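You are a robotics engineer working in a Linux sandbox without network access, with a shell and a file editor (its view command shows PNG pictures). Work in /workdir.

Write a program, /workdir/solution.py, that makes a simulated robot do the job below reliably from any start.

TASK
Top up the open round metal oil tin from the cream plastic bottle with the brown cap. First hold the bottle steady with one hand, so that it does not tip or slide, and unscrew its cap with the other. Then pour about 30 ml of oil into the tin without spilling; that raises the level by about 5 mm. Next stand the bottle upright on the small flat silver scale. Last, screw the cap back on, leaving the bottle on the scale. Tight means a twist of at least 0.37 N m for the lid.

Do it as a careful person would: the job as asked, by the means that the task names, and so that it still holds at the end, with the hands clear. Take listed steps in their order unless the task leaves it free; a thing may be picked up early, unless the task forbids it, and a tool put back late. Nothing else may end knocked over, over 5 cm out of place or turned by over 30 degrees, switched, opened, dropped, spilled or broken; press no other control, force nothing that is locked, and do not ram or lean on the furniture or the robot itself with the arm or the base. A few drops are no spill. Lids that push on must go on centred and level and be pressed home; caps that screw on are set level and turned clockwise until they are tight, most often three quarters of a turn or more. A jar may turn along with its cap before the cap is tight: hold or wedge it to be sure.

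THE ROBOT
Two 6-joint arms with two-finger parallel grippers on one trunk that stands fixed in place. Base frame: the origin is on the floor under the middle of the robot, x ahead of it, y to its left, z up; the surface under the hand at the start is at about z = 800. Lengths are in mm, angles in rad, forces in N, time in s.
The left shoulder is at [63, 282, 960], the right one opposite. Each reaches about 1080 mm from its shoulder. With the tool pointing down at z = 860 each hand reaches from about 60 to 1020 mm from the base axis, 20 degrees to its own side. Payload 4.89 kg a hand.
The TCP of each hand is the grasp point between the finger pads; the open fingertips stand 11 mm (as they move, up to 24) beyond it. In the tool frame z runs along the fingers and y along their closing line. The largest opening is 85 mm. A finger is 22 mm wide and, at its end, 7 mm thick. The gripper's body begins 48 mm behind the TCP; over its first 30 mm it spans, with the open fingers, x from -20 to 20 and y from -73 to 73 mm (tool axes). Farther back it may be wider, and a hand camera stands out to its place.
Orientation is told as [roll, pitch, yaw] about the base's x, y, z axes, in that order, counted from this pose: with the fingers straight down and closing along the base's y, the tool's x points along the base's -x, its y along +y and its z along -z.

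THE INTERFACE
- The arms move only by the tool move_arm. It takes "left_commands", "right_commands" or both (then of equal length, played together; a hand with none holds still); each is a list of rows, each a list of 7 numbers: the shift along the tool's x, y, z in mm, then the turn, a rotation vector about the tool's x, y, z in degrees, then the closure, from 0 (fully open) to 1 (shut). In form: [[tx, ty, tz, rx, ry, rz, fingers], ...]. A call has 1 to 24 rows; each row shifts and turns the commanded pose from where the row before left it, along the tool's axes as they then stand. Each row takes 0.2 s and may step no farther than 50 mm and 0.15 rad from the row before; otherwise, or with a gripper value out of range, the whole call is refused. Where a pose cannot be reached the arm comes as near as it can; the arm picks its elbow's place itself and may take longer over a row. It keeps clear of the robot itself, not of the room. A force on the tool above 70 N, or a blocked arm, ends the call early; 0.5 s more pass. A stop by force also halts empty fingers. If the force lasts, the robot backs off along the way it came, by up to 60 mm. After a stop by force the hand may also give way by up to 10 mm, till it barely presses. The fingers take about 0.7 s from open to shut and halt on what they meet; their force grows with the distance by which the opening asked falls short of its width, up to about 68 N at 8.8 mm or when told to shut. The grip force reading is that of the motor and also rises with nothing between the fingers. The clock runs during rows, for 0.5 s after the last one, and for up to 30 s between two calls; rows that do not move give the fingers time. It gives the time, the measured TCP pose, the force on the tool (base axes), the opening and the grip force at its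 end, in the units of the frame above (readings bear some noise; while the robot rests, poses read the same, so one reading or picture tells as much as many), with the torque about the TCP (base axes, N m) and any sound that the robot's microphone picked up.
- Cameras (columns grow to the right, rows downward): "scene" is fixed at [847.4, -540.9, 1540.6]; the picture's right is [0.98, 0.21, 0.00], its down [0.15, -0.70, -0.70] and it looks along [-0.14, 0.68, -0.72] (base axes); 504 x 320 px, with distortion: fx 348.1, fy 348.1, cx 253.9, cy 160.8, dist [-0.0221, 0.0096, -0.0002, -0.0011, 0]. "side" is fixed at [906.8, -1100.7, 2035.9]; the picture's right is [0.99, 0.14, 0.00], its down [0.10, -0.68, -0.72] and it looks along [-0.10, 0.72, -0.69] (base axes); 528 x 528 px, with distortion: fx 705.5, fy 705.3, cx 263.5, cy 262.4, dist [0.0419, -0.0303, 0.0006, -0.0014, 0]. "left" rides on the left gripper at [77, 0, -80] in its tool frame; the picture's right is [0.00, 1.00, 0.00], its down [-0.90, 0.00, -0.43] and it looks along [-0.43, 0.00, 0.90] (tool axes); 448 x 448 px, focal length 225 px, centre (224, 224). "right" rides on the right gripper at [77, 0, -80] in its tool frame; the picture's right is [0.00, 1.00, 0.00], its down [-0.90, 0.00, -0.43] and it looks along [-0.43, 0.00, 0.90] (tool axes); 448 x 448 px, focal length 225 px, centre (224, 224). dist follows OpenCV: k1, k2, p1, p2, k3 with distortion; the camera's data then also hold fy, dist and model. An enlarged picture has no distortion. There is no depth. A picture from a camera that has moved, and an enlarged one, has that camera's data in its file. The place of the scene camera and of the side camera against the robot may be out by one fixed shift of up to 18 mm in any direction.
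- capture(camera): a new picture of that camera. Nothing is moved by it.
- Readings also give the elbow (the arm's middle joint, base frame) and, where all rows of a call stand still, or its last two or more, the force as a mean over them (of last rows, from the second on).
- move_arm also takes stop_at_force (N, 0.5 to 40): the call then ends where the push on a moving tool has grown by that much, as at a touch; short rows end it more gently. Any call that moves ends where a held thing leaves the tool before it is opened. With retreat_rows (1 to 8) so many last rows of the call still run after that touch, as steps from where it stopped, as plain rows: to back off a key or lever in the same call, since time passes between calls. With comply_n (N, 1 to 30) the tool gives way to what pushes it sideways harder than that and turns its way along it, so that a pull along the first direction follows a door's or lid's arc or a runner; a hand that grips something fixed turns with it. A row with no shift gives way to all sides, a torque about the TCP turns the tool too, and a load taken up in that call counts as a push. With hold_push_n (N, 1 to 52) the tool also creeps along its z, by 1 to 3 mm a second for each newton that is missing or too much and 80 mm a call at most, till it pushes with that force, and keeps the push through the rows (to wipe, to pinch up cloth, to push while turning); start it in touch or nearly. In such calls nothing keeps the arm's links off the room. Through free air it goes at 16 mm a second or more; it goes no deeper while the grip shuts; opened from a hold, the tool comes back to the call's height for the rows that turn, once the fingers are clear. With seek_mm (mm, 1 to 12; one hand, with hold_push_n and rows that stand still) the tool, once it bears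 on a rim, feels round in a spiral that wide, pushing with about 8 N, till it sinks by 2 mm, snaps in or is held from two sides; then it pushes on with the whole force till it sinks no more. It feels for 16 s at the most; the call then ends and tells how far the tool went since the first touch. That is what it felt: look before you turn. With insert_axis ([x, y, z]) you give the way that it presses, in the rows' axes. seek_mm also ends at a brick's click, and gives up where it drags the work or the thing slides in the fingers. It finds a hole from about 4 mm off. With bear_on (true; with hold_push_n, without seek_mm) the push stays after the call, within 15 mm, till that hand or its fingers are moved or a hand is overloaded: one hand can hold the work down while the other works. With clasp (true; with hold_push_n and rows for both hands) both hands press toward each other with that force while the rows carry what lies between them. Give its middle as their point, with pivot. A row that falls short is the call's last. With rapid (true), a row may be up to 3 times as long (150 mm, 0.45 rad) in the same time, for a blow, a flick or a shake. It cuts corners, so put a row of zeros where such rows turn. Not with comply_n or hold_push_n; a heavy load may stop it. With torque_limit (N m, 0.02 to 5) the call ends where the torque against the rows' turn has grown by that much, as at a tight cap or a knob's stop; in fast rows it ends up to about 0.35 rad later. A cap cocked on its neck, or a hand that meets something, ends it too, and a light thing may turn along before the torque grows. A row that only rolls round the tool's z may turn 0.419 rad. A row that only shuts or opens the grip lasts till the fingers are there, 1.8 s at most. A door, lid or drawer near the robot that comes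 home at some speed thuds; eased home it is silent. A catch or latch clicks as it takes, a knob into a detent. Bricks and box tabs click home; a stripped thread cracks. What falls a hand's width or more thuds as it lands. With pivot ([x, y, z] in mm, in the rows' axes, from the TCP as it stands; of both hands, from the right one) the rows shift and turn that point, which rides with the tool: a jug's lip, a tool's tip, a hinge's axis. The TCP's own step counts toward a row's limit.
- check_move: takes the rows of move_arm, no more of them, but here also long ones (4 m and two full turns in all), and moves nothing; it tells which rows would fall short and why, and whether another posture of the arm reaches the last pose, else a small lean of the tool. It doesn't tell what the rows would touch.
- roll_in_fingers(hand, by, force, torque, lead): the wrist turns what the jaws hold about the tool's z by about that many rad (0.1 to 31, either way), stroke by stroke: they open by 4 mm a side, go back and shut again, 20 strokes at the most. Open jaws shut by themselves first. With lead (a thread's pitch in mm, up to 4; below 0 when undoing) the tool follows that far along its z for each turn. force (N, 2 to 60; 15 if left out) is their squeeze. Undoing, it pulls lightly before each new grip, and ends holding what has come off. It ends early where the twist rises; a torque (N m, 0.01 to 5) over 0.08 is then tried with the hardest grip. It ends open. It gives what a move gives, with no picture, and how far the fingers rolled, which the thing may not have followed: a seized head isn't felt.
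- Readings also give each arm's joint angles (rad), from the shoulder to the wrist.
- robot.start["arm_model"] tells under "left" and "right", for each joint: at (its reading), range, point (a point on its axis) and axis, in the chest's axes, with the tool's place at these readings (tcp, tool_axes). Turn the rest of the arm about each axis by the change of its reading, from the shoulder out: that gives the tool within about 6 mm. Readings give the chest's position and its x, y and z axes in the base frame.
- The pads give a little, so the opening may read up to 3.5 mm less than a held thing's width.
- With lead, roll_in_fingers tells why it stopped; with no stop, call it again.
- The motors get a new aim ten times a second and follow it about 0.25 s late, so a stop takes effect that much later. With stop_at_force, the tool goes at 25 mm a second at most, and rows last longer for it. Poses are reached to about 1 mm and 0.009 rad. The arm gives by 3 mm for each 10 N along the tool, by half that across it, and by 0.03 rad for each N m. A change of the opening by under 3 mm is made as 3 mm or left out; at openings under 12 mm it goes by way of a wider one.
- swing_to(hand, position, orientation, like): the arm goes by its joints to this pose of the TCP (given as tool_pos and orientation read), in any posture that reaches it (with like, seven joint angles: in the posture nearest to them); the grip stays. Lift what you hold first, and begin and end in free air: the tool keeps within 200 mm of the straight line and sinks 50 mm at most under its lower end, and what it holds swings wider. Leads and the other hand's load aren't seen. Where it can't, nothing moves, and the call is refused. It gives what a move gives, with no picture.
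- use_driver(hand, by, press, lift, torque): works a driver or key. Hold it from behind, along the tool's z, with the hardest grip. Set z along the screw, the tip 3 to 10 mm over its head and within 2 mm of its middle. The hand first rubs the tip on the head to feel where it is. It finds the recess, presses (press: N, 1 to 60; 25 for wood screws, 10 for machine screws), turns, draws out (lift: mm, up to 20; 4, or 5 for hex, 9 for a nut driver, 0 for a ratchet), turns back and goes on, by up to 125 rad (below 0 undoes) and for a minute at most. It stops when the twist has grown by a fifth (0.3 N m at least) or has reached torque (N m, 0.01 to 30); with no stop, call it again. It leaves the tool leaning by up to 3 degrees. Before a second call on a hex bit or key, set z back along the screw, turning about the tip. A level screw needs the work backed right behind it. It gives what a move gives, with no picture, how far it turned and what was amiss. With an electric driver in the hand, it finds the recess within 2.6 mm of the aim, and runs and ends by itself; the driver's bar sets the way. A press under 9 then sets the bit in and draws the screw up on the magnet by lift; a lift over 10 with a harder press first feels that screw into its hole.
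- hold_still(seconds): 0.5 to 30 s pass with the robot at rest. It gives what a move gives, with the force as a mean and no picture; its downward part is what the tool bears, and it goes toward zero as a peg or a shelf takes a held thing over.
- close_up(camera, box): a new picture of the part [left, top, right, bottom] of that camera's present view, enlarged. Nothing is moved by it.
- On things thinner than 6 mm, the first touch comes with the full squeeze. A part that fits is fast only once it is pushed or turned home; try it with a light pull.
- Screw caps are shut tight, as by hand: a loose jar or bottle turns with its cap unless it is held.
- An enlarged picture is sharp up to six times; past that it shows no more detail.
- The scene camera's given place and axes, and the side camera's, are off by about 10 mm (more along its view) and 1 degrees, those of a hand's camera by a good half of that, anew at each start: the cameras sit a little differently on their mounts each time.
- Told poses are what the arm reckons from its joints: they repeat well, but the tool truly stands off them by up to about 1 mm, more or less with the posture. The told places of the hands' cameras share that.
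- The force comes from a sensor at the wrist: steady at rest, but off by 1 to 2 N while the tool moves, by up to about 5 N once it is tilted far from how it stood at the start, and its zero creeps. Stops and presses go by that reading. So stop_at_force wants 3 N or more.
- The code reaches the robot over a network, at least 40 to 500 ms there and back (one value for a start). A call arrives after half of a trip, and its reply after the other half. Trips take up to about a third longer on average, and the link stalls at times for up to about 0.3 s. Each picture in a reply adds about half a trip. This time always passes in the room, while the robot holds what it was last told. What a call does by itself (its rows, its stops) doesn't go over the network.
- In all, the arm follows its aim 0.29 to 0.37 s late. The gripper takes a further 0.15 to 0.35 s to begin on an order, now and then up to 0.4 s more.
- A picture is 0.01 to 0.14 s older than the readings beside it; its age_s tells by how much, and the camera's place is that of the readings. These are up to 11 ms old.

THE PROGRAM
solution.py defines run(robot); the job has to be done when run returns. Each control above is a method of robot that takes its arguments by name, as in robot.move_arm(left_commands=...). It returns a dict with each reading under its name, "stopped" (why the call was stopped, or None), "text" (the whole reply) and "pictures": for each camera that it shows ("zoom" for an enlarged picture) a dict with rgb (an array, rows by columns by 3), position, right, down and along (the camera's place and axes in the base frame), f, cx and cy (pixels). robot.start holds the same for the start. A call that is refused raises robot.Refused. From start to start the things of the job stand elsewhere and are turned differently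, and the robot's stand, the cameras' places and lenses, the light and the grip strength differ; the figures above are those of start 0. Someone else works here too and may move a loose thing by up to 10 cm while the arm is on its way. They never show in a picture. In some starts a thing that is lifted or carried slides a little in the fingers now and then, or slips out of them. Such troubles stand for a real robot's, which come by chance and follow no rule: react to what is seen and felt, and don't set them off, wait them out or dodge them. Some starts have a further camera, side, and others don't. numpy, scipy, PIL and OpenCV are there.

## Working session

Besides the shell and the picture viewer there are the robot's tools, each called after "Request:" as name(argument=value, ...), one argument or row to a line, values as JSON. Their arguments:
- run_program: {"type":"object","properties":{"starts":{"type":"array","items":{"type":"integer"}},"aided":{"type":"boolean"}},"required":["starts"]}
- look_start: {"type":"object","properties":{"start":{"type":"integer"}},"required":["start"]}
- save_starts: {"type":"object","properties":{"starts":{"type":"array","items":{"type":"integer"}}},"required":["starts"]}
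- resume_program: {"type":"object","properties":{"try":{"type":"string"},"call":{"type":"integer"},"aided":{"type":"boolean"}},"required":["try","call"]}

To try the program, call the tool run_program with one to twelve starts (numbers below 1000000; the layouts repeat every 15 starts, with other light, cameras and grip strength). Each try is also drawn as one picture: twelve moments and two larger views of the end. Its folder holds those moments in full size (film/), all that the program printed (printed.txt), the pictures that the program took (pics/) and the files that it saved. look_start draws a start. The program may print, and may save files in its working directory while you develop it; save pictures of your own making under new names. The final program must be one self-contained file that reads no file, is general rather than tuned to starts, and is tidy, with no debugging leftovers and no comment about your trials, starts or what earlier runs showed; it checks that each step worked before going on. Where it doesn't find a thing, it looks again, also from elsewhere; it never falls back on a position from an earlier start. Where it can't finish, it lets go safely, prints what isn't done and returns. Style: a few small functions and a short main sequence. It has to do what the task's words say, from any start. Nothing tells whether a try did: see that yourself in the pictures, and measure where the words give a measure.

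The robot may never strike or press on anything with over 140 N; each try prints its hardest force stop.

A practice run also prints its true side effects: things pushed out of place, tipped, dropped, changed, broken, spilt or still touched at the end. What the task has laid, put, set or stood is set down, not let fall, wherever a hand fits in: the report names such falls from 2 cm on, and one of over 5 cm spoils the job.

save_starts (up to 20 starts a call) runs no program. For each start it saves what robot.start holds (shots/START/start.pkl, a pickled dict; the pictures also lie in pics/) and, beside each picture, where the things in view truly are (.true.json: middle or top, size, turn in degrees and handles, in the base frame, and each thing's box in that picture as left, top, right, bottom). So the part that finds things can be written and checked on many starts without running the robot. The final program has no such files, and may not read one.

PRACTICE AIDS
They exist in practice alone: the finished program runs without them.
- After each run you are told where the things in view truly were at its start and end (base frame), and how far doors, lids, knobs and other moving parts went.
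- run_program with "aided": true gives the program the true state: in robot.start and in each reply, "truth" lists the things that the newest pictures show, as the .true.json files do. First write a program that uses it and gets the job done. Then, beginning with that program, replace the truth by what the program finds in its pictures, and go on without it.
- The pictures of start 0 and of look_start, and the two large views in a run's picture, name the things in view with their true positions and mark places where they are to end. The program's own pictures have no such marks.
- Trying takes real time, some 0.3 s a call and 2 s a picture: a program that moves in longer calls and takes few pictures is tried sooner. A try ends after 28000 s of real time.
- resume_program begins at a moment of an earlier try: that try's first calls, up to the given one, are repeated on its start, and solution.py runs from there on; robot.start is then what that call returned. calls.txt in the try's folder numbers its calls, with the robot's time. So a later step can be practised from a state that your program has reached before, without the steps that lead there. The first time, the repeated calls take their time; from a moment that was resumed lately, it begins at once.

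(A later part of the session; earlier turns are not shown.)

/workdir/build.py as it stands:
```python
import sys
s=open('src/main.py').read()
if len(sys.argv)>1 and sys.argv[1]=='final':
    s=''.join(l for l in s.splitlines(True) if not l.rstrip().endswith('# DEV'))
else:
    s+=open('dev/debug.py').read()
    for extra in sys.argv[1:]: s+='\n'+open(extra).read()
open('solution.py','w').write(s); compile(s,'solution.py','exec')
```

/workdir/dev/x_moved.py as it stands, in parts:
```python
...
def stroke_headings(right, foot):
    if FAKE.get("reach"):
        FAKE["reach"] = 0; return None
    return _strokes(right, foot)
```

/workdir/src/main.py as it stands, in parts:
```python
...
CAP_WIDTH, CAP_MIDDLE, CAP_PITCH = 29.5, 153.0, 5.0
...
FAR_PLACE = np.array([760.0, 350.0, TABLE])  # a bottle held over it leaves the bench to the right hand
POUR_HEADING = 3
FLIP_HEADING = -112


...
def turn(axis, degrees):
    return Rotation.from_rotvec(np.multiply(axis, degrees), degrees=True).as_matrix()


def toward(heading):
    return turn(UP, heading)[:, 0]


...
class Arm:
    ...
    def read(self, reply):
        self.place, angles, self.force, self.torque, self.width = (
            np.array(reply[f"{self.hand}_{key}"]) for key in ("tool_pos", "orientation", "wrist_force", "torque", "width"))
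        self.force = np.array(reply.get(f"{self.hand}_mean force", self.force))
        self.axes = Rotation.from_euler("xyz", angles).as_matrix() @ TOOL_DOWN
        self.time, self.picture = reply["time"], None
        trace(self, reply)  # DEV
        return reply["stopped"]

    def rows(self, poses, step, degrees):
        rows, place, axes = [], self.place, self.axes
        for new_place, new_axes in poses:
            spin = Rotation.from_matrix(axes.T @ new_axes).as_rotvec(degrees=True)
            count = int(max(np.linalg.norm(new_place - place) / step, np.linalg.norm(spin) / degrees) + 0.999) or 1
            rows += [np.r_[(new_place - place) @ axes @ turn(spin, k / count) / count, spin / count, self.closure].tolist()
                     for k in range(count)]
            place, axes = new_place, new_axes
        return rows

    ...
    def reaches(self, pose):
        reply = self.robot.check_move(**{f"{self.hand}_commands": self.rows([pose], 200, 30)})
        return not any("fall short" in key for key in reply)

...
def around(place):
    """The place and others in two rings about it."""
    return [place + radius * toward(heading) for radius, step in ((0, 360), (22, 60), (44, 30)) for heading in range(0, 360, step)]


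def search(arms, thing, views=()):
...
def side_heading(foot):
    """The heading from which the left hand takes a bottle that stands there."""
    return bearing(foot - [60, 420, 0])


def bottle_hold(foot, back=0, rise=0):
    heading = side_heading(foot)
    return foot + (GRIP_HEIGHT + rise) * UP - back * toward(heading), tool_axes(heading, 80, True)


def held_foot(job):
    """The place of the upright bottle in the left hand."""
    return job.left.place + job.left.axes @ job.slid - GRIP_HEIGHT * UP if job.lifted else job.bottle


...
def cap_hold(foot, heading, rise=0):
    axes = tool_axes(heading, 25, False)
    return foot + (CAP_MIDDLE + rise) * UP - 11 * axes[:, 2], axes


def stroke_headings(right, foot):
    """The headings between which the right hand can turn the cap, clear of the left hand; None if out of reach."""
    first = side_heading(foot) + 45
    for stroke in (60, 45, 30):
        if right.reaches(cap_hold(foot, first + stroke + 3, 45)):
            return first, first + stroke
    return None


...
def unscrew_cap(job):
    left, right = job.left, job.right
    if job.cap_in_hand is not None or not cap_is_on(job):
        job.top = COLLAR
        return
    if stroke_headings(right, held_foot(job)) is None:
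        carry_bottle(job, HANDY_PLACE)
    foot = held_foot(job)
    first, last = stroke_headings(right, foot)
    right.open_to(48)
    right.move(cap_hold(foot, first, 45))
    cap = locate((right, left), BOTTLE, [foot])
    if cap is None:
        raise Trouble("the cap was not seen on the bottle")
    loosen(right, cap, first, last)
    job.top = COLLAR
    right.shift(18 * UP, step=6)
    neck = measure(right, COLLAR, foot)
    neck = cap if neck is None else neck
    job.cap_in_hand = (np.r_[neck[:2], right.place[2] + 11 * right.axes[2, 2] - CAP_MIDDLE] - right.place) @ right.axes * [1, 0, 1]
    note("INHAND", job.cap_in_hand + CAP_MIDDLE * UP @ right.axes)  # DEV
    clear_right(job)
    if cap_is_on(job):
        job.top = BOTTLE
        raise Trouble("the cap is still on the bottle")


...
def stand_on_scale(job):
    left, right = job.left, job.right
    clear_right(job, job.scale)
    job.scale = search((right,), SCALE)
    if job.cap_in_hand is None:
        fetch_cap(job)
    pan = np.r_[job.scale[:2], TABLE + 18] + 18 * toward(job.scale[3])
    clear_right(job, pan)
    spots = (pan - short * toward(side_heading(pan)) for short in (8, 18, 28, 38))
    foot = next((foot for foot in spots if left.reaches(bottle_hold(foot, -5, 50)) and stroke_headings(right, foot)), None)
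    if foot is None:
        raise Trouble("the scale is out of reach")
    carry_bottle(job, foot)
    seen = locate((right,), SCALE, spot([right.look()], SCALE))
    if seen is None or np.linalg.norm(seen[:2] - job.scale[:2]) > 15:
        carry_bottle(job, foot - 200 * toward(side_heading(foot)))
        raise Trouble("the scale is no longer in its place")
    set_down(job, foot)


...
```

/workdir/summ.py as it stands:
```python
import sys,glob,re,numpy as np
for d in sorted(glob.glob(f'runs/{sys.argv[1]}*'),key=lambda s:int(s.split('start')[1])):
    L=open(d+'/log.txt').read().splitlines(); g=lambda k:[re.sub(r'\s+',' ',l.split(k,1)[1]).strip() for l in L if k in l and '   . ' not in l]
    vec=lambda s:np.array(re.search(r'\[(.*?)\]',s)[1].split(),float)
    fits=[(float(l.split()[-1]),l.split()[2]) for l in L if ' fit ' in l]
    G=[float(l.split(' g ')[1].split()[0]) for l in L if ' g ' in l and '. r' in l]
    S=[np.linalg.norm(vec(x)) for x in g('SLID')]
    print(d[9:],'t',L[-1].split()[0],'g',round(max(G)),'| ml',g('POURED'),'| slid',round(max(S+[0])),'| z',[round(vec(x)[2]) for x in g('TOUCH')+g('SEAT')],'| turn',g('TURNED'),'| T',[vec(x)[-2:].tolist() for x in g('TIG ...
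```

Request:
run_program(
  starts=[20,24,28,49,32],
  aided=true,
)

```text
start 20: the program ran to its end; ended at 332 s after 299 calls; force stops 0; side effects: none; picture: runs/031_start20/film.png
truly, at the start (base frame, mm): bottle of rust guard oil middle [789.0, 53.0, 879.0], turned -107.0 degrees; open oil tin middle [942.0, 131.0, 820.0], turned 132.0 degrees; small parts scale pan top [953.0, -100.0, 818.0], turned -90.0 degrees; cleaning sponge middle [640.0, -180.0, 816.0]; round boring tool bit middle [527.0, -15.0, 806.0], turned -90.0 degrees; lid middle [789.0, 53.0, 953.0], turned -107.0 degrees; round boring tool bit middle [617.0, -15.0, 806.0], turned -90.0 degrees; steel parts tray middle [550.0, 145.0, 817.0], turned -90.0 degrees; spanner middle [793.0, -120.0, 804.0], turned -89.0 degrees; small parts scale tare button middle [849.0, -155.0, 819.0], slid to -0.0 (shut 0.0, open 2.0)
truly, at the end (base frame, mm): bottle of rust guard oil middle [944.0, -96.0, 897.0], turned -106.0 degrees; open oil tin middle [942.0, 131.0, 820.0], turned 132.0 degrees; small parts scale pan top [953.0, -100.0, 818.0], turned -90.0 degrees; lid middle [944.0, -96.0, 972.0], turned -90.0 degrees; small parts scale tare button middle [849.0, -155.0, 819.0], slid to -0.0 (shut 0.0, open 2.0); small parts scale middle [935.0, -100.0, 809.0], turned -90.0 degrees; spanner middle [793.0, -120.0, 804.0], turned -89.0 degrees; cleaning sponge middle [640.0, -180.0, 816.0]; round boring tool bit middle [617.0, -15.0, 806.0], turned -90.0 degrees; oiling brush middle [600.0, -500.0, 808.0], turned -90.0 degrees; round boring tool bit middle [527.0, -15.0, 806.0], turned -90.0 degrees; nozzle of the short torch neck middle [810.0, -482.0, 809.0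], turned -148.0 degrees; nozzle of the long torch neck middle [796.0, -510.0, 809.0], turned -128.0 degrees; steel parts tray middle [550.0, 145.0, 817.0], turned -90.0 degrees; short torch neck middle [843.0, -501.0, 809.0], turned -148.0 degrees; feed bracket with lead screw middle [1024.0, -396.0, 845.0], turned 10.0 degrees
truly, parts that move: small parts scale tare button slides from 0 (shut) to 2 (open) mm: -0 at the start, -0 to -0 on the way, -0 at the end; bearing ring of the feed bracket turns from 0 (shut) to 360 (open) degrees: 0 at the start, 0 to 0 on the way, 0 at the end; wing nut of the short-handled threaded sleeve turns from -1440 (shut) to 7743 (open) degrees: -0.3 at the start, -0.3 to -0.3 on the way, -0.3 at the end; lead screw turns from 0 (shut) to -24840 (open) degrees: -0 at the start, -0 to -0 on the way, -0 at the end

start 24: the program ran to its end; ended at 409 s after 330 calls; force stops 0; side effects: none; picture: runs/031_start24/film.png
truly, at the start (base frame, mm): bottle of rust guard oil middle [713.0, 150.0, 879.0], turned -159.0 degrees; open oil tin middle [853.0, 94.0, 820.0], turned 141.0 degrees; small parts scale pan top [853.0, -100.0, 818.0], turned -90.0 degrees; cleaning sponge middle [540.0, -180.0, 816.0]; lid middle [713.0, 150.0, 953.0], turned -159.0 degrees; spanner middle [693.0, -120.0, 804.0], turned -89.0 degrees; small parts scale tare button middle [749.0, -155.0, 819.0], slid to -0.0 (shut 0.0, open 2.0); steel parts tray middle [450.0, 145.0, 817.0], turned -90.0 degrees; round boring tool bit middle [517.0, -15.0, 806.0], turned -90.0 degrees; small parts scale middle [835.0, -100.0, 809.0], turned -90.0 degrees; round boring tool bit middle [427.0, -15.0, 806.0], turned -90.0 degrees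; nozzle of the short torch neck middle [710.0, -483.0, 809.0], turned -148.0 degrees; nozzle of the long torch neck middle [696.0, -510.0, 809.0], turned -128.0 degrees; oiling brush middle [500.0, -500.0, 808.0], turned -90.0 degrees; feed bracket with lead screw middle [924.0, -396.0, 845.0], turned 10.0 degrees
truly, at the end (base frame, mm): bottle of rust guard oil middle [844.0, -95.0, 897.0], turned -170.0 degrees; open oil tin middle [853.0, 94.0, 820.0], turned 141.0 degrees; small parts scale pan top [853.0, -100.0, 818.0], turned -90.0 degrees; lid middle [844.0, -95.0, 972.0], turned -132.0 degrees; small parts scale middle [835.0, -100.0, 809.0], turned -90.0 degrees; small parts scale tare button middle [749.0, -155.0, 819.0], slid to -0.0 (shut 0.0, open 2.0); spanner middle [693.0, -120.0, 804.0], turned -89.0 degrees; cleaning sponge middle [540.0, -180.0, 816.0]; round boring tool bit middle [517.0, -15.0, 806.0], turned -90.0 degrees; nozzle of the short torch neck middle [710.0, -483.0, 809.0], turned -148.0 degrees; nozzle of the long torch neck middle [696.0, -510.0, 809.0], turned -128.0 degrees; short torch neck middle [743.0, -501.0, 809.0], turned -148.0 degrees; round boring tool bit middle [427.0, -15.0, 806.0], turned -90.0 degrees; oiling brush middle [500.0, -500.0, 808.0], turned -90.0 degrees; feed bracket with lead screw middle [924.0, -396.0, 845.0], turned 10.0 degrees; bag of torch necks and nozzles middle [764.0, -511.0, 805.0]
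truly, parts that move: small parts scale tare button slides from 0 (shut) to 2 (open) mm: -0 at the start, -0 to -0 on the way, -0 at the end; bearing ring of the feed bracket turns from 0 (shut) to 360 (open) degrees: 0 at the start, 0 to 0 on the way, 0 at the end; wing nut of the short-handled threaded sleeve turns from -1440 (shut) to 7743 (open) degrees: -0.3 at the start, -0.3 to -0.3 on the way, -0.3 at the end; lead screw turns from 0 (shut) to -24840 (open) degrees: -0 at the start, -0 to -0 on the way, -0 at the end
In pour_oil: the tin is no longer in its place.
In stand_on_scale: the scale is no longer in its place.

start 28: the program ran to its end; ended at 443 s after 321 calls; force stops 0; side effects: none; picture: runs/031_start28/film.png
truly, at the start (base frame, mm): bottle of rust guard oil middle [754.0, 145.0, 879.0], turned -68.0 degrees; open oil tin middle [950.0, 159.0, 820.0], turned -72.0 degrees; small parts scale pan top [903.0, -100.0, 818.0], turned -90.0 degrees; cleaning sponge middle [590.0, -180.0, 816.0]; round boring tool bit middle [567.0, -15.0, 806.0], turned -90.0 degrees; round boring tool bit middle [477.0, -15.0, 806.0], turned -90.0 degrees; lid middle [754.0, 145.0, 953.0], turned -68.0 degrees; spanner middle [743.0, -120.0, 804.0], turned -89.0 degrees; steel parts tray middle [500.0, 145.0, 817.0], turned -90.0 degrees; small parts scale tare button middle [799.0, -155.0, 819.0], slid to -0.0 (shut 0.0, open 2.0)
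truly, at the end (base frame, mm): bottle of rust guard oil middle [896.0, -96.0, 897.0], turned -78.0 degrees; open oil tin middle [950.0, 159.0, 820.0], turned -72.0 degrees; small parts scale pan top [903.0, -100.0, 818.0], turned -90.0 degrees; lid middle [896.0, -96.0, 972.0], turned -40.0 degrees; small parts scale tare button middle [799.0, -155.0, 819.0], slid to -0.0 (shut 0.0, open 2.0); small parts scale middle [885.0, -100.0, 809.0], turned -90.0 degrees; spanner middle [743.0, -120.0, 804.0], turned -89.0 degrees; cleaning sponge middle [590.0, -180.0, 816.0]; round boring tool bit middle [567.0, -15.0, 806.0], turned -90.0 degrees; nozzle of the short torch neck middle [760.0, -482.0, 809.0], turned -148.0 degrees; oiling brush middle [550.0, -500.0, 808.0], turned -90.0 degrees; nozzle of the long torch neck middle [746.0, -510.0, 809.0], turned -128.0 degrees; round boring tool bit middle [477.0, -15.0, 806.0], turned -90.0 degrees; short torch neck middle [793.0, -501.0, 809.0], turned -148.0 degrees; bag of torch necks and nozzles middle [814.0, -511.0, 805.0]; steel parts tray middle [500.0, 145.0, 817.0], turned -90.0 degrees
truly, parts that move: small parts scale tare button slides from 0 (shut) to 2 (open) mm: -0 at the start, -0 to -0 on the way, -0 at the end; bearing ring of the feed bracket turns from 0 (shut) to 360 (open) degrees: 0 at the start, 0 to 0 on the way, 0 at the end; wing nut of the short-handled threaded sleeve turns from -1440 (shut) to 7743 (open) degrees: -0.3 at the start, -0.3 to -0.3 on the way, -0.3 at the end; lead screw turns from 0 (shut) to -24840 (open) degrees: -0 at the start, -0 to -0 on the way, -0 at the end
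In pour_oil: the tin is no longer in its place.
In stand_on_scale: the scale is no longer in its place.

start 49: the program ran to its end; ended at 469 s after 399 calls; force stops 0; side effects: none; picture: runs/031_start49/film.png
truly, at the start (base frame, mm): bottle of rust guard oil middle [809.0, 127.0, 879.0], turned 141.0 degrees; open oil tin middle [813.0, 241.0, 820.0], turned 85.0 degrees; small parts scale pan top [903.0, -100.0, 818.0], turned -90.0 degrees; cleaning sponge middle [590.0, -180.0, 816.0]; steel parts tray middle [500.0, 145.0, 817.0], turned -90.0 degrees; round boring tool bit middle [567.0, -15.0, 806.0], turned -90.0 degrees; spanner middle [743.0, -120.0, 804.0], turned -89.0 degrees; round boring tool bit middle [477.0, -15.0, 806.0], turned -90.0 degrees; small parts scale tare button middle [799.0, -155.0, 819.0], slid to -0.0 (shut 0.0, open 2.0); lid middle [809.0, 127.0, 953.0], turned 141.0 degrees; small parts scale middle [885.0, -100.0, 809.0], turned -90.0 degrees; oiling brush middle [550.0, -500.0, 808.0], turned -90.0 degrees
truly, at the end (base frame, mm): bottle of rust guard oil middle [897.0, -97.0, 897.0], turned 132.0 degrees; open oil tin middle [813.0, 241.0, 820.0], turned 85.0 degrees; small parts scale pan top [903.0, -100.0, 818.0], turned -90.0 degrees; lid middle [897.0, -97.0, 972.0], turned -43.0 degrees; small parts scale tare button middle [799.0, -155.0, 819.0], slid to -0.0 (shut 0.0, open 2.0); small parts scale middle [885.0, -100.0, 809.0], turned -90.0 degrees; spanner middle [743.0, -120.0, 804.0], turned -89.0 degrees; cleaning sponge middle [590.0, -180.0, 816.0]; round boring tool bit middle [567.0, -15.0, 806.0], turned -90.0 degrees; nozzle of the short torch neck middle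 [760.0, -483.0, 809.0], turned -148.0 degrees; oiling brush middle [550.0, -500.0, 808.0], turned -90.0 degrees; nozzle of the long torch neck middle [746.0, -510.0, 809.0], turned -128.0 degrees; round boring tool bit middle [477.0, -15.0, 806.0], turned -90.0 degrees; short torch neck middle [793.0, -501.0, 809.0], turned -148.0 degrees; steel parts tray middle [500.0, 145.0, 817.0], turned -90.0 degrees; bag of torch necks and nozzles middle [814.0, -511.0, 805.0]
truly, parts that move: small parts scale tare button slides from 0 (shut) to 2 (open) mm: -0 at the start, -0 to -0 on the way, -0 at the end; bearing ring of the feed bracket turns from 0 (shut) to 360 (open) degrees: 0 at the start, 0 to 0 on the way, 0 at the end; lead screw turns from 0 (shut) to -24840 (open) degrees: -0 at the start, -0 to -0 on the way, -0 at the end; wing nut of the short-handled threaded sleeve turns from -1440 (shut) to 7743 (open) degrees: -0.3 at the start, -0.3 to -0.3 on the way, -0.3 at the end
In pour_oil: the tin is no longer in its place.
In pour_oil: stopped in row 3 (right hand): the held thing left the tool; the commanded pose is now the measured one.
In stand_on_scale: the scale is no longer in its place.

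start 32: the program ran to its end; ended at 455 s after 340 calls; force stops 0; side effects: none; picture: runs/031_start32/film.png
truly, at the start (base frame, mm): bottle of rust guard oil middle [753.0, 194.0, 879.0], turned 131.0 degrees; open oil tin middle [870.0, 76.0, 820.0], turned 76.0 degrees; small parts scale pan top [903.0, -100.0, 818.0], turned -90.0 degrees; lid middle [753.0, 194.0, 953.0], turned 131.0 degrees; cleaning sponge middle [590.0, -180.0, 816.0]; round boring tool bit middle [567.0, -15.0, 806.0], turned -90.0 degrees; round boring tool bit middle [477.0, -15.0, 806.0], turned -90.0 degrees; spanner middle [743.0, -120.0, 804.0], turned -89.0 degrees; steel parts tray middle [500.0, 145.0, 817.0], turned -90.0 degrees; small parts scale tare button middle [799.0, -155.0, 819.0], slid to -0.0 (shut 0.0, open 2.0)
truly, at the end (base frame, mm): bottle of rust guard oil middle [895.0, -98.0, 897.0], turned 117.0 degrees; open oil tin middle [870.0, 76.0, 820.0], turned 76.0 degrees; small parts scale pan top [903.0, -100.0, 818.0], turned -90.0 degrees; lid middle [895.0, -98.0, 972.0], turned 153.0 degrees; small parts scale tare button middle [799.0, -155.0, 819.0], slid to -0.0 (shut 0.0, open 2.0); small parts scale middle [885.0, -100.0, 809.0], turned -90.0 degrees; spanner middle [743.0, -120.0, 804.0], turned -89.0 degrees; cleaning sponge middle [590.0, -180.0, 816.0]; round boring tool bit middle [567.0, -15.0, 806.0], turned -90.0 degrees; nozzle of the short torch neck middle [760.0, -483.0, 809.0], turned -148.0 degrees; oiling brush middle [550.0, -500.0, 808.0], turned -90.0 degrees; nozzle of the long torch neck middle [746.0, -510.0, 809.0], turned -128.0 degrees; round boring tool bit middle [477.0, -15.0, 806.0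], turned -90.0 degrees; short torch neck middle [793.0, -501.0, 809.0], turned -148.0 degrees; steel parts tray middle [500.0, 145.0, 817.0], turned -90.0 degrees; bag of torch necks and nozzles middle [814.0, -511.0, 805.0]
truly, parts that move: small parts scale tare button slides from 0 (shut) to 2 (open) mm: -0 at the start, -0 to -0 on the way, -0 at the end; bearing ring of the feed bracket turns from 0 (shut) to 360 (open) degrees: 0 at the start, 0 to 0 on the way, 0 at the end; lead screw turns from 0 (shut) to -24840 (open) degrees: -0 at the start, -0 to -0 on the way, -0 at the end; wing nut of the short-handled threaded sleeve turns from -1440 (shut) to 7743 (open) degrees: -0.3 at the start, -0.3 to -0.3 on the way, -0.3 at the end
In pour_oil: the tin is no longer in its place.
In stand_on_scale: the scale is no longer in its place.
```

```bash
cd /workdir && python summ.py 031 | cut -c1-420; grep -v "   \. " runs/031_start49/log.txt | grep -v "POUR \|spot\|SLID\|pull" | cut -c1-150 | sed -n '18,75p'
```

```text
start20 t 331.5 g 68 | ml ['28.9 92'] | slid 1 | z [5, 5] | turn ['247'] | T [[0.57, 0.62]] | low [(0.31, '4')]  
start24 t 408.6 g 72 | ml ['28.5 90'] | slid 1 | z [5, 5] | turn ['255'] | T [[0.55, 0.61]] | low [(0.58, '1'), (0.12, '4'), (0.1, '13')]  ['the tin is no longer in its place', 'the scale is no longer in its place']
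start28 t 441.5 g 60 | ml ['29.4 91'] | slid 1 | z [4, 4] | turn ['253'] | T [[0.55, 0.57]] | low [(0.33, '4'), (0.12, '13')]  ['the tin is no longer in its place', 'the scale is no longer in its place']
start32 t 453.6 g 65 | ml ['29.5 93'] | slid 1 | z [5, 5] | turn ['254'] | T [[0.58, 0.62]] | low [(0.12, '5'), (0.1, '14')]  ['the tin is no longer in its place', 'the scale is no longer in its place']
start49 t 468.6 g 75 | ml ['30.7 90'] | slid 6 | z [11, 2] | turn ['254'] | T [[0.48, 0.57]] | low [(0.19, '4'), (0.03, '13')]  ['the tin is no longer in its place', 'stopped in row 3 (right hand): the held thing left the tool;', 'the scale is no longer in its place']
 121.3    fit 11 right bottle's collar [741.68  80.41 870.03] d [ 1.28  0.31 -0.37] 1.0
 121.3 INHAND [-0.89 -0.7  11.4 ]
 125.8 == pour_oil
 128.1    fit 12 left bottle's collar [740.68  80.27 869.48] d [ 0.1  -0.34 -0.42] 0.98
 134.7    faked tin
 134.7    fit 13 right tin [851.61 132.78 815.56] d [ -6.56 -18.67  15.71] 0.03
 134.7 AGAIN the tin is no longer in its place
 138.7 == pour_oil
 140.7    fit 14 left bottle's collar [851.64 230.59 866.09] d [-2.64 -0.52 -3.49] 0.86
 143.6 AGAIN stopped in row 3 (right hand): the held thing left the tool; the commanded pose is now the measured one
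 148.7 == pour_oil
 150.7    fit 15 left bottle's collar [853.68 230.91 870.2 ] d [-0.26  0.24  0.12] 0.84
 153.5    fit 16 right tin [813.06 244.91 798.85] d [ 0.56  2.41 -1.15] 0.9
 158.7    fit 17 left bottle's collar [853.74 230.91 869.92] d [-0.14 -0.3   0.12] 0.82
 163.3    fit 18 right tin [812.31 242.98 800.4 ] d [-2.69  0.48  0.4 ] 0.96
 163.3    fit 19 left bottle's collar [809.25 324.79 870.13] d [ 0.22  0.25 -0.29] 0.84
 166.8    fit 20 left bottle's collar [814.18 366.25 854.9 ] d [-0.19 -0.22 -0.83] 0.84
 168.3    fit 21 left bottle's collar [815.2  373.81 848.99] d [0.09 0.09 0.24] 0.81
 169.8    fit 22 left bottle's collar [816.4  383.08 850.39] d [-0.36 -0.32 -0.22] 0.84
 171.3    fit 23 left bottle's collar [817.21 389.8  851.1 ] d [-0.28 -0.02  0.1 ] 0.82
 172.8    fit 24 left bottle's collar [820.27 397.08 852.01] d [ 0.15 -0.02 -0.2 ] 0.84
 174.3    fit 25 left bottle's collar [821.63 401.04 853.81] d [0.43 0.03 0.04] 0.84
 175.8    fit 26 left bottle's collar [823.34 405.03 853.81] d [ 0.13 -0.13 -0.46] 0.84
 177.4    fit 27 left bottle's collar [823.78 406.44 856.18] d [0.02 0.08 0.44] 0.89
 178.9    fit 28 left bottle's collar [825.87 408.5  861.98] d [-0.09 -0.15 -0.49] 0.86
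 180.4    fit 29 left bottle's collar [826.2  409.31 867.63] d [ 0.21 -0.    0.4 ] 0.86
 181.9    fit 30 left bottle's collar [827.44 410.06 871.24] d [ 0.07  0.6  -0.19] 0.84
 183.4    fit 31 left bottle's collar [827.37 410.22 874.96] d [ 0.09 -0.68 -0.07] 0.89
 184.9    fit 32 left bottle's collar [828.06 411.01 878.5 ] d [ 0.04 -0.34  0.11] 0.86
 186.4    fit 33 left bottle's collar [828.04 411.23 881.09] d [-0.28  0.27 -0.31] 0.89
 187.9    fit 34 left bottle's collar [829.13 411.64 883.61] d [-0.12  0.36  0.15] 0.84
 189.3    fit 35 left bottle's collar [829.01 411.67 885.76] d [-0.23 -0.28 -0.32] 0.86
 211.7 POURED 30.7 90
 214.8 == stand_on_scale
 221.2    faked scale
 223.3    fit 36 left bottle's collar [808.48 324.65 870.28] d [-0.26  1.74  0.35] 0.86
 227.2    fit 37 right cap [767.86 120.23 794.43] d [ 2.86  7.73 -5.57] 0.99
 227.2    lies [0.99 0.44 0.44 0.44 0.29 0.42 0.42] 0.69
 231.3    fit 38 right cap [767.25 108.88 798.63] d [ -0.61 -11.34   4.2 ] 0.92
 231.3    lies [0.92 0.28 0.4  0.39 0.49 0.24 0.32] 0.7
 241.0 PICK 30 [ 0.98 -0.26  4.52]
 269.7    fit 39 right cap [ 789.72 -300.33  794.98   68.53] d [ 4.72 -0.33 -5.02  0.  ] 0.97
 269.7    lies [0.24 0.29 0.97 0.97 0.97 0.18 0.28] 0.02
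 272.7    fit 40 right cap [ 788.87 -302.81  797.73   68.81] d [-0.84 -2.48  2.75  0.  ] 0.97
 272.7    lies [0.28 0.29 0.97 0.96 0.96 0.22 0.35] 0.04
 285.3 PICK -111.19150929131888 [0.23 0.21 5.37]
 308.6    fit 41 right cap [ 783.74 -310.86  794.25] d [11.24  1.64 -5.75] 0.92
 308.6    lies [0.92 0.36 0.33 0.17 0.22 0.24 0.22] -0.0
 311.9    fit 42 right cap [ 781.76 -313.44  798.16] d [-1.99 -2.59  3.9 ] 0.89
 311.9    lies [0.89 0.44 0.47 0.26 0.26 0.33 0.35] -0.01
 321.4 PICK 0 [ 0.59 -0.46  5.1 ]
 332.4    fit 43 left bottle's collar [759.72 350.43 869.45] d [ 0.39 -0.04 -0.15] 0.86
 339.5    fit 44 right scale [884.41 -98.93 799.62   0.23] d [ 4.41 -1.43 -0.38  0.23] 0.94
 342.0    fit 45 left bottle's collar [805.47 -35.07 869.76] d [-0.48  0.31 -0.28] 0.77
 345.9 AGAIN the scale is no longer in its place
 351.7 == stand_on_scale
 356.3    fit 46 right scale [881.84 -99.07 801.03   0.29] d [ 1.84 -1.57  1.03  0.29] 0.88
 362.5    fit 47 left bottle's collar [636.08  68.4  870.29] d [-0.07  0.31  0.24] 0.8
```

View /workdir/runs/031_start49/film.png

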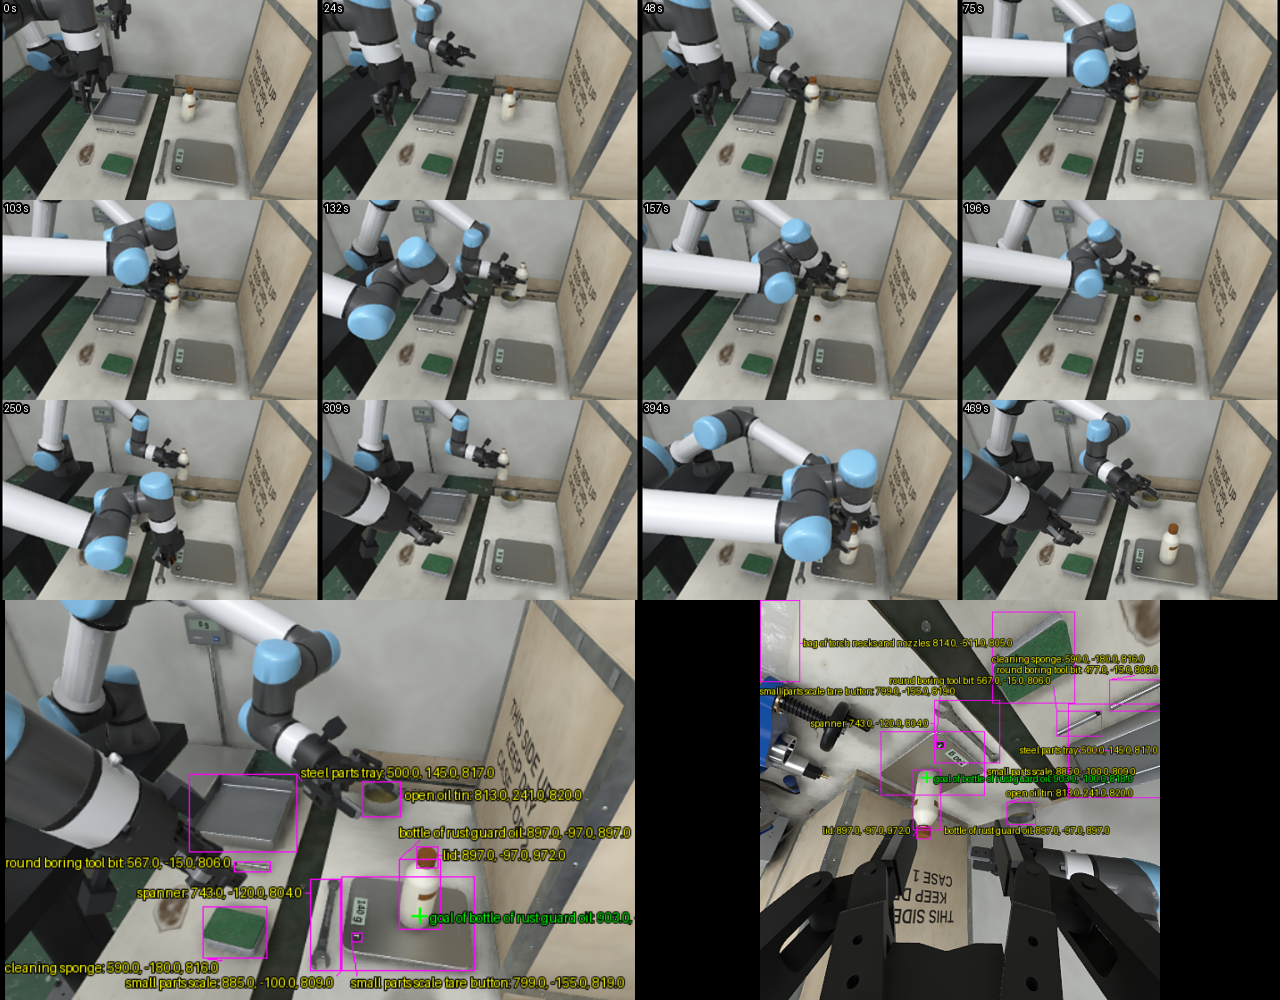

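```bash
cd /workdir && cp src/main.py src/main_v5.py && python - <<'EOF'
s=open('src/main.py').read()
def rep(a,b):
    global s
    assert s.count(a)==1,(s.count(a),a); s=s.replace(a,b)
rep('''def stroke_headings(right, foot):
    """The headings between which the right hand can turn the cap, clear of the left hand; None if out of reach."""
    first = side_heading(foot) + 45
    for stroke in (60, 45, 30):
        if right.reaches(cap_hold(foot, first + stroke + 3, 45)):
            return first, first + stroke
    return None
''','''def longest_stroke(right, foot):
    """How far the right hand can turn the cap of a bottle that stands there; 0 if it is out of reach."""
    first = side_heading(foot) + HANDS_APART
    return next((stroke for stroke in (60, 45, 30) if right.reaches(cap_hold(foot, first + stroke + 3, 45))), 0)


def stroke_headings(right, foot):
    """The headings between which the right hand turns the cap."""
    first = side_heading(foot) + HANDS_APART
    return first, first + max(25, longest_stroke(right, foot))
''')
rep('''POUR_HEADING = 3
FLIP_HEADING = -112
''','''HANDS_APART = 45  # the least difference of their headings when both hands are at the bottle
POUR_HEADING = 3  # of the left hand as it pours
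FLIP_HEADING = -112  # of the right hand as it turns a cap over
''')
rep('''    if stroke_headings(right, held_foot(job)) is None:''','''    if not longest_stroke(right, held_foot(job)):''')
rep('''    foot = next((foot for foot in spots if left.reaches(bottle_hold(foot, -5, 50)) and stroke_headings(right, foot)), None)
''','''    spots = (foot for foot in spots if left.reaches(bottle_hold(foot, -5, 50)) and longest_stroke(right, foot))
    foot = next(spots, None)
''')
rep('''        self.place, angles, self.force, self.torque, self.width = (
            np.array(reply[f"{self.hand}_{key}"]) for key in ("tool_pos", "orientation", "wrist_force", "torque", "width"))
''','''        keys = "tool_pos", "orientation", "wrist_force", "torque", "width"
        self.place, angles, self.force, self.torque, self.width = (np.array(reply[f"{self.hand}_{k}"]) for k in keys)
''')
rep('''            count = int(max(np.linalg.norm(new_place - place) / step, np.linalg.norm(spin) / degrees) + 0.999) or 1
            rows += [np.r_[(new_place - place) @ axes @ turn(spin, k / count) / count, spin / count, self.closure].tolist()
                     for k in range(count)]
''','''            shift = (new_place - place) @ axes
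            count = int(max(np.linalg.norm(shift) / step, np.linalg.norm(spin) / degrees) + 0.999) or 1
            rows += [np.r_[shift @ turn(spin, k / count) / count, spin / count, self.closure].tolist()
                     for k in range(count)]
''')
rep('''    return [place + radius * toward(heading) for radius, step in ((0, 360), (22, 60), (44, 30)) for heading in range(0, 360, step)]
''','''    return [place + radius * toward(heading)
            for radius, step in ((0, 360), (22, 60), (44, 30)) for heading in range(0, 360, step)]
''')
rep('''    job.cap_in_hand = (np.r_[neck[:2], right.place[2] + 11 * right.axes[2, 2] - CAP_MIDDLE] - right.place) @ right.axes * [1, 0, 1]
''','''    height = right.place[2] + 11 * right.axes[2, 2] - CAP_MIDDLE
    job.cap_in_hand = (np.r_[neck[:2], height] - right.place) @ right.axes * [1, 0, 1]
''')
open('src/main.py','w').write(s)
x=open('dev/x_moved.py').read().replace('stroke_headings','longest_stroke').replace('= 0; return None','= 0; return 0'); open('dev/x_moved.py','w').write(x)
EOF
awk 'length>120 && !/# DEV/ {print FILENAME": "FNR": "length}' src/main.py; python -m pyflakes src/main.py 2>&1 | grep -v "note\|show\|trace\|snapshot" | head; python build.py
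```

```text
python3.13: No module named pyflakes
```

Request:
run_program(
  starts=[101,47,54],
  aided=true,
)

```text
start 101: the program ran to its end; ended at 430 s after 283 calls; force stops 0; side effects: none; picture: runs/032_start101/film.png
truly, at the start (base frame, mm): bottle of rust guard oil middle [756.0, 87.0, 879.0], turned 138.0 degrees; open oil tin middle [751.0, 218.0, 820.0], turned 108.0 degrees; small parts scale pan top [853.0, -100.0, 818.0], turned -90.0 degrees; lid middle [756.0, 87.0, 953.0], turned 138.0 degrees; cleaning sponge middle [540.0, -180.0, 816.0]; spanner middle [693.0, -120.0, 804.0], turned -89.0 degrees; small parts scale tare button middle [749.0, -155.0, 819.0], slid to -0.0 (shut 0.0, open 2.0); round boring tool bit middle [517.0, -15.0, 806.0], turned -90.0 degrees; steel parts tray middle [450.0, 145.0, 817.0], turned -90.0 degrees; round boring tool bit middle [427.0, -15.0, 806.0], turned -90.0 degrees; small parts scale middle [835.0, -100.0, 809.0], turned -90.0 degrees; nozzle of the short torch neck middle [710.0, -483.0, 809.0], turned -148.0 degrees; oiling brush middle [500.0, -500.0, 808.0], turned -90.0 degrees; nozzle of the long torch neck middle [696.0, -510.0, 809.0], turned -128.0 degrees
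truly, at the end (base frame, mm): bottle of rust guard oil middle [849.0, -98.0, 897.0], turned 131.0 degrees; open oil tin middle [751.0, 218.0, 820.0], turned 108.0 degrees; small parts scale pan top [853.0, -100.0, 818.0], turned -90.0 degrees; lid middle [849.0, -98.0, 972.0], turned 170.0 degrees; small parts scale middle [835.0, -100.0, 809.0], turned -90.0 degrees; small parts scale tare button middle [749.0, -155.0, 819.0], slid to -0.0 (shut 0.0, open 2.0); spanner middle [693.0, -120.0, 804.0], turned -89.0 degrees; cleaning sponge middle [540.0, -180.0, 816.0]; round boring tool bit middle [517.0, -15.0, 806.0], turned -90.0 degrees; nozzle of the short torch neck middle [710.0, -483.0, 809.0], turned -148.0 degrees; short torch neck middle [743.0, -501.0, 809.0], turned -148.0 degrees; oiling brush middle [500.0, -500.0, 808.0], turned -90.0 degrees; feed bracket with lead screw middle [924.0, -396.0, 845.0], turned 10.0 degrees; bag of torch necks and nozzles middle [764.0, -511.0, 805.0]; round boring tool bit middle [427.0, -15.0, 806.0], turned -90.0 degrees; long torch neck middle [744.0, -527.0, 809.0], turned -128.0 degrees
truly, parts that move: small parts scale tare button slides from 0 (shut) to 2 (open) mm: -0 at the start, -0 to -0 on the way, -0 at the end; lead screw turns from 0 (shut) to -24840 (open) degrees: -0 at the start, -0 to -0 on the way, -0 at the end; bearing ring of the feed bracket turns from 0 (shut) to 360 (open) degrees: 0 at the start, 0 to 0 on the way, 0 at the end; left link of the drive unit turns from 0 (shut) to 100 (open) degrees: -0 at the start, -0 to -0 on the way, -0 at the end; wing nut of the short-handled threaded sleeve turns from -1440 (shut) to 7743 (open) degrees: -0.3 at the start, -0.3 to -0.3 on the way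, -0.3 at the end

start 47: the program ran to its end; ended at 353 s after 265 calls; force stops 0; side effects: none; picture: runs/032_start47/film.png
truly, at the start (base frame, mm): bottle of rust guard oil middle [753.0, 194.0, 879.0], turned 131.0 degrees; open oil tin middle [870.0, 76.0, 820.0], turned 76.0 degrees; small parts scale pan top [903.0, -100.0, 818.0], turned -90.0 degrees; cleaning sponge middle [590.0, -180.0, 816.0]; lid middle [753.0, 194.0, 953.0], turned 131.0 degrees; round boring tool bit middle [567.0, -15.0, 806.0], turned -90.0 degrees; round boring tool bit middle [477.0, -15.0, 806.0], turned -90.0 degrees; steel parts tray middle [500.0, 145.0, 817.0], turned -90.0 degrees; spanner middle [743.0, -120.0, 804.0], turned -89.0 degrees; small parts scale tare button middle [799.0, -155.0, 819.0], slid to -0.0 (shut 0.0, open 2.0)
truly, at the end (base frame, mm): bottle of rust guard oil middle [901.0, -99.0, 897.0], turned 109.0 degrees; open oil tin middle [870.0, 76.0, 820.0], turned 76.0 degrees; small parts scale pan top [903.0, -100.0, 818.0], turned -90.0 degrees; lid middle [901.0, -99.0, 972.0], turned 144.0 degrees; small parts scale middle [885.0, -100.0, 809.0], turned -90.0 degrees; small parts scale tare button middle [799.0, -155.0, 819.0], slid to -0.0 (shut 0.0, open 2.0); spanner middle [743.0, -120.0, 804.0], turned -89.0 degrees; cleaning sponge middle [590.0, -180.0, 816.0]; round boring tool bit middle [567.0, -15.0, 806.0], turned -90.0 degrees; nozzle of the short torch neck middle [760.0, -483.0, 809.0], turned -148.0 degrees; oiling brush middle [550.0, -500.0, 808.0], turned -90.0 degrees; nozzle of the long torch neck middle [746.0, -510.0, 809.0], turned -128.0 degrees; round boring tool bit middle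 [477.0, -15.0, 806.0], turned -90.0 degrees; short torch neck middle [793.0, -501.0, 809.0], turned -148.0 degrees; bag of torch necks and nozzles middle [814.0, -511.0, 805.0]; long torch neck middle [794.0, -527.0, 809.0], turned -128.0 degrees
truly, parts that move: small parts scale tare button slides from 0 (shut) to 2 (open) mm: -0 at the start, -0 to -0 on the way, -0 at the end; bearing ring of the feed bracket turns from 0 (shut) to 360 (open) degrees: 0 at the start, 0 to 0 on the way, 0 at the end; lead screw turns from 0 (shut) to -24840 (open) degrees: -0 at the start, -0 to -0 on the way, -0 at the end; wing nut of the short-handled threaded sleeve turns from -1440 (shut) to 7743 (open) degrees: -0.3 at the start, -0.3 to -0.3 on the way, -0.3 at the end

start 54: the program ran to its end; ended at 325 s after 268 calls; force stops 0; side effects: none; picture: runs/032_start54/film.png
truly, at the start (base frame, mm): bottle of rust guard oil middle [713.0, 150.0, 879.0], turned -159.0 degrees; open oil tin middle [853.0, 94.0, 820.0], turned 141.0 degrees; small parts scale pan top [853.0, -100.0, 818.0], turned -90.0 degrees; lid middle [713.0, 150.0, 953.0], turned -159.0 degrees; cleaning sponge middle [540.0, -180.0, 816.0]; round boring tool bit middle [517.0, -15.0, 806.0], turned -90.0 degrees; spanner middle [693.0, -120.0, 804.0], turned -89.0 degrees; round boring tool bit middle [427.0, -15.0, 806.0], turned -90.0 degrees; small parts scale tare button middle [749.0, -155.0, 819.0], slid to -0.0 (shut 0.0, open 2.0); steel parts tray middle [450.0, 145.0, 817.0], turned -90.0 degrees; small parts scale middle [835.0, -100.0, 809.0], turned -90.0 degrees
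truly, at the end (base frame, mm): bottle of rust guard oil middle [845.0, -93.0, 897.0], turned -169.0 degrees; open oil tin middle [853.0, 94.0, 820.0], turned 141.0 degrees; small parts scale pan top [853.0, -100.0, 818.0], turned -90.0 degrees; lid middle [845.0, -93.0, 972.0], turned -134.0 degrees; small parts scale middle [835.0, -100.0, 809.0], turned -90.0 degrees; small parts scale tare button middle [749.0, -155.0, 819.0], slid to -0.0 (shut 0.0, open 2.0); spanner middle [693.0, -120.0, 804.0], turned -89.0 degrees; cleaning sponge middle [540.0, -180.0, 816.0]; round boring tool bit middle [517.0, -15.0, 806.0], turned -90.0 degrees; nozzle of the short torch neck middle [710.0, -482.0, 809.0], turned -148.0 degrees; nozzle of the long torch neck middle [696.0, -510.0, 809.0], turned -128.0 degrees; short torch neck middle [743.0, -501.0, 809.0], turned -148.0 degrees; round boring tool bit middle [427.0, -15.0, 806.0], turned -90.0 degrees; oiling brush middle [500.0, -500.0, 808.0], turned -90.0 degrees; bag of torch necks and nozzles middle [764.0, -511.0, 805.0]; feed bracket with lead screw middle [924.0, -396.0, 845.0], turned 10.0 degrees
truly, parts that move: small parts scale tare button slides from 0 (shut) to 2 (open) mm: -0 at the start, -0 to -0 on the way, -0 at the end; bearing ring of the feed bracket turns from 0 (shut) to 360 (open) degrees: 0 at the start, 0 to 0 on the way, 0 at the end; lead screw turns from 0 (shut) to -24840 (open) degrees: -0 at the start, -0 to -0 on the way, -0 at the end; wing nut of the short-handled threaded sleeve turns from -1440 (shut) to 7743 (open) degrees: -0.3 at the start, -0.3 to -0.3 on the way, -0.3 at the end
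```

```bash
cd /workdir && python summ.py 032 | cut -c1-330; for s in 101 47 54; do echo $s; grep -v "   \. " runs/032_start$s/log.txt | grep "==\|PICK\|lies" | cut -c1-100 | tr '\n' '|'; echo; done; grep "   \. r" runs/032_start101/log.txt | awk '{for(i=1;i<=NF;i++) if($i=="w") print $1, $(i+1)}' | awk 'NR==1||($2-p>2.5||p-$2>2.5){printf "%s:%s ",$1,$2} {p=$2}' | tail -c 500
```

```text
start47 t 352.2 g 60 | ml ['31.8 91'] | slid 5 | z [12, 2] | turn ['257'] | T [[0.53, 0.58]] | low []  
start54 t 324.2 g 71 | ml ['30.4 90'] | slid 1 | z [4, 4] | turn ['255'] | T [[0.62, 0.64]] | low [(0.51, '1')]  
start101 t 428.7 g 64 | ml ['30.1 94'] | slid 5 | z [5, 4] | turn ['257'] | T [[0.51, 0.54]] | low [(0.57, '2'), (0.18, '3'), (0.18, '4')]  
101
  35.4 == hold_bottle|  57.6 == unscrew_cap| 154.2 == pour_oil| 271.1 == stand_on_scale| 314.9 == screw_cap_on| 417.4 == let_go|
47
  24.1 == hold_bottle|  44.0 == unscrew_cap| 131.9 == pour_oil| 218.4 == stand_on_scale| 251.9 == screw_cap_on| 342.0 == let_go|
54
  20.8 == hold_bottle|  37.0 == unscrew_cap| 121.2 == pour_oil| 190.8 == stand_on_scale| 221.3 == screw_cap_on| 314.4 == let_go|
0.0:85.3 61.6:48.3 70.7:29.2 82.6:48.1 87.5:29.2 99.3:47.5 104.2:29.2 115.8:48.1 120.6:29.7 132.5:48.1 137.8:29.2 346.2:47.5 349.5:29.2 357.4:47.5 362.6:29.2 370.5:48.1 375.4:29.2 383.0:48.1 387.7:29.2 395.4:48.1 400.9:29.2 406.1:48.1 409.9:29.2 417.4:47.5 
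```

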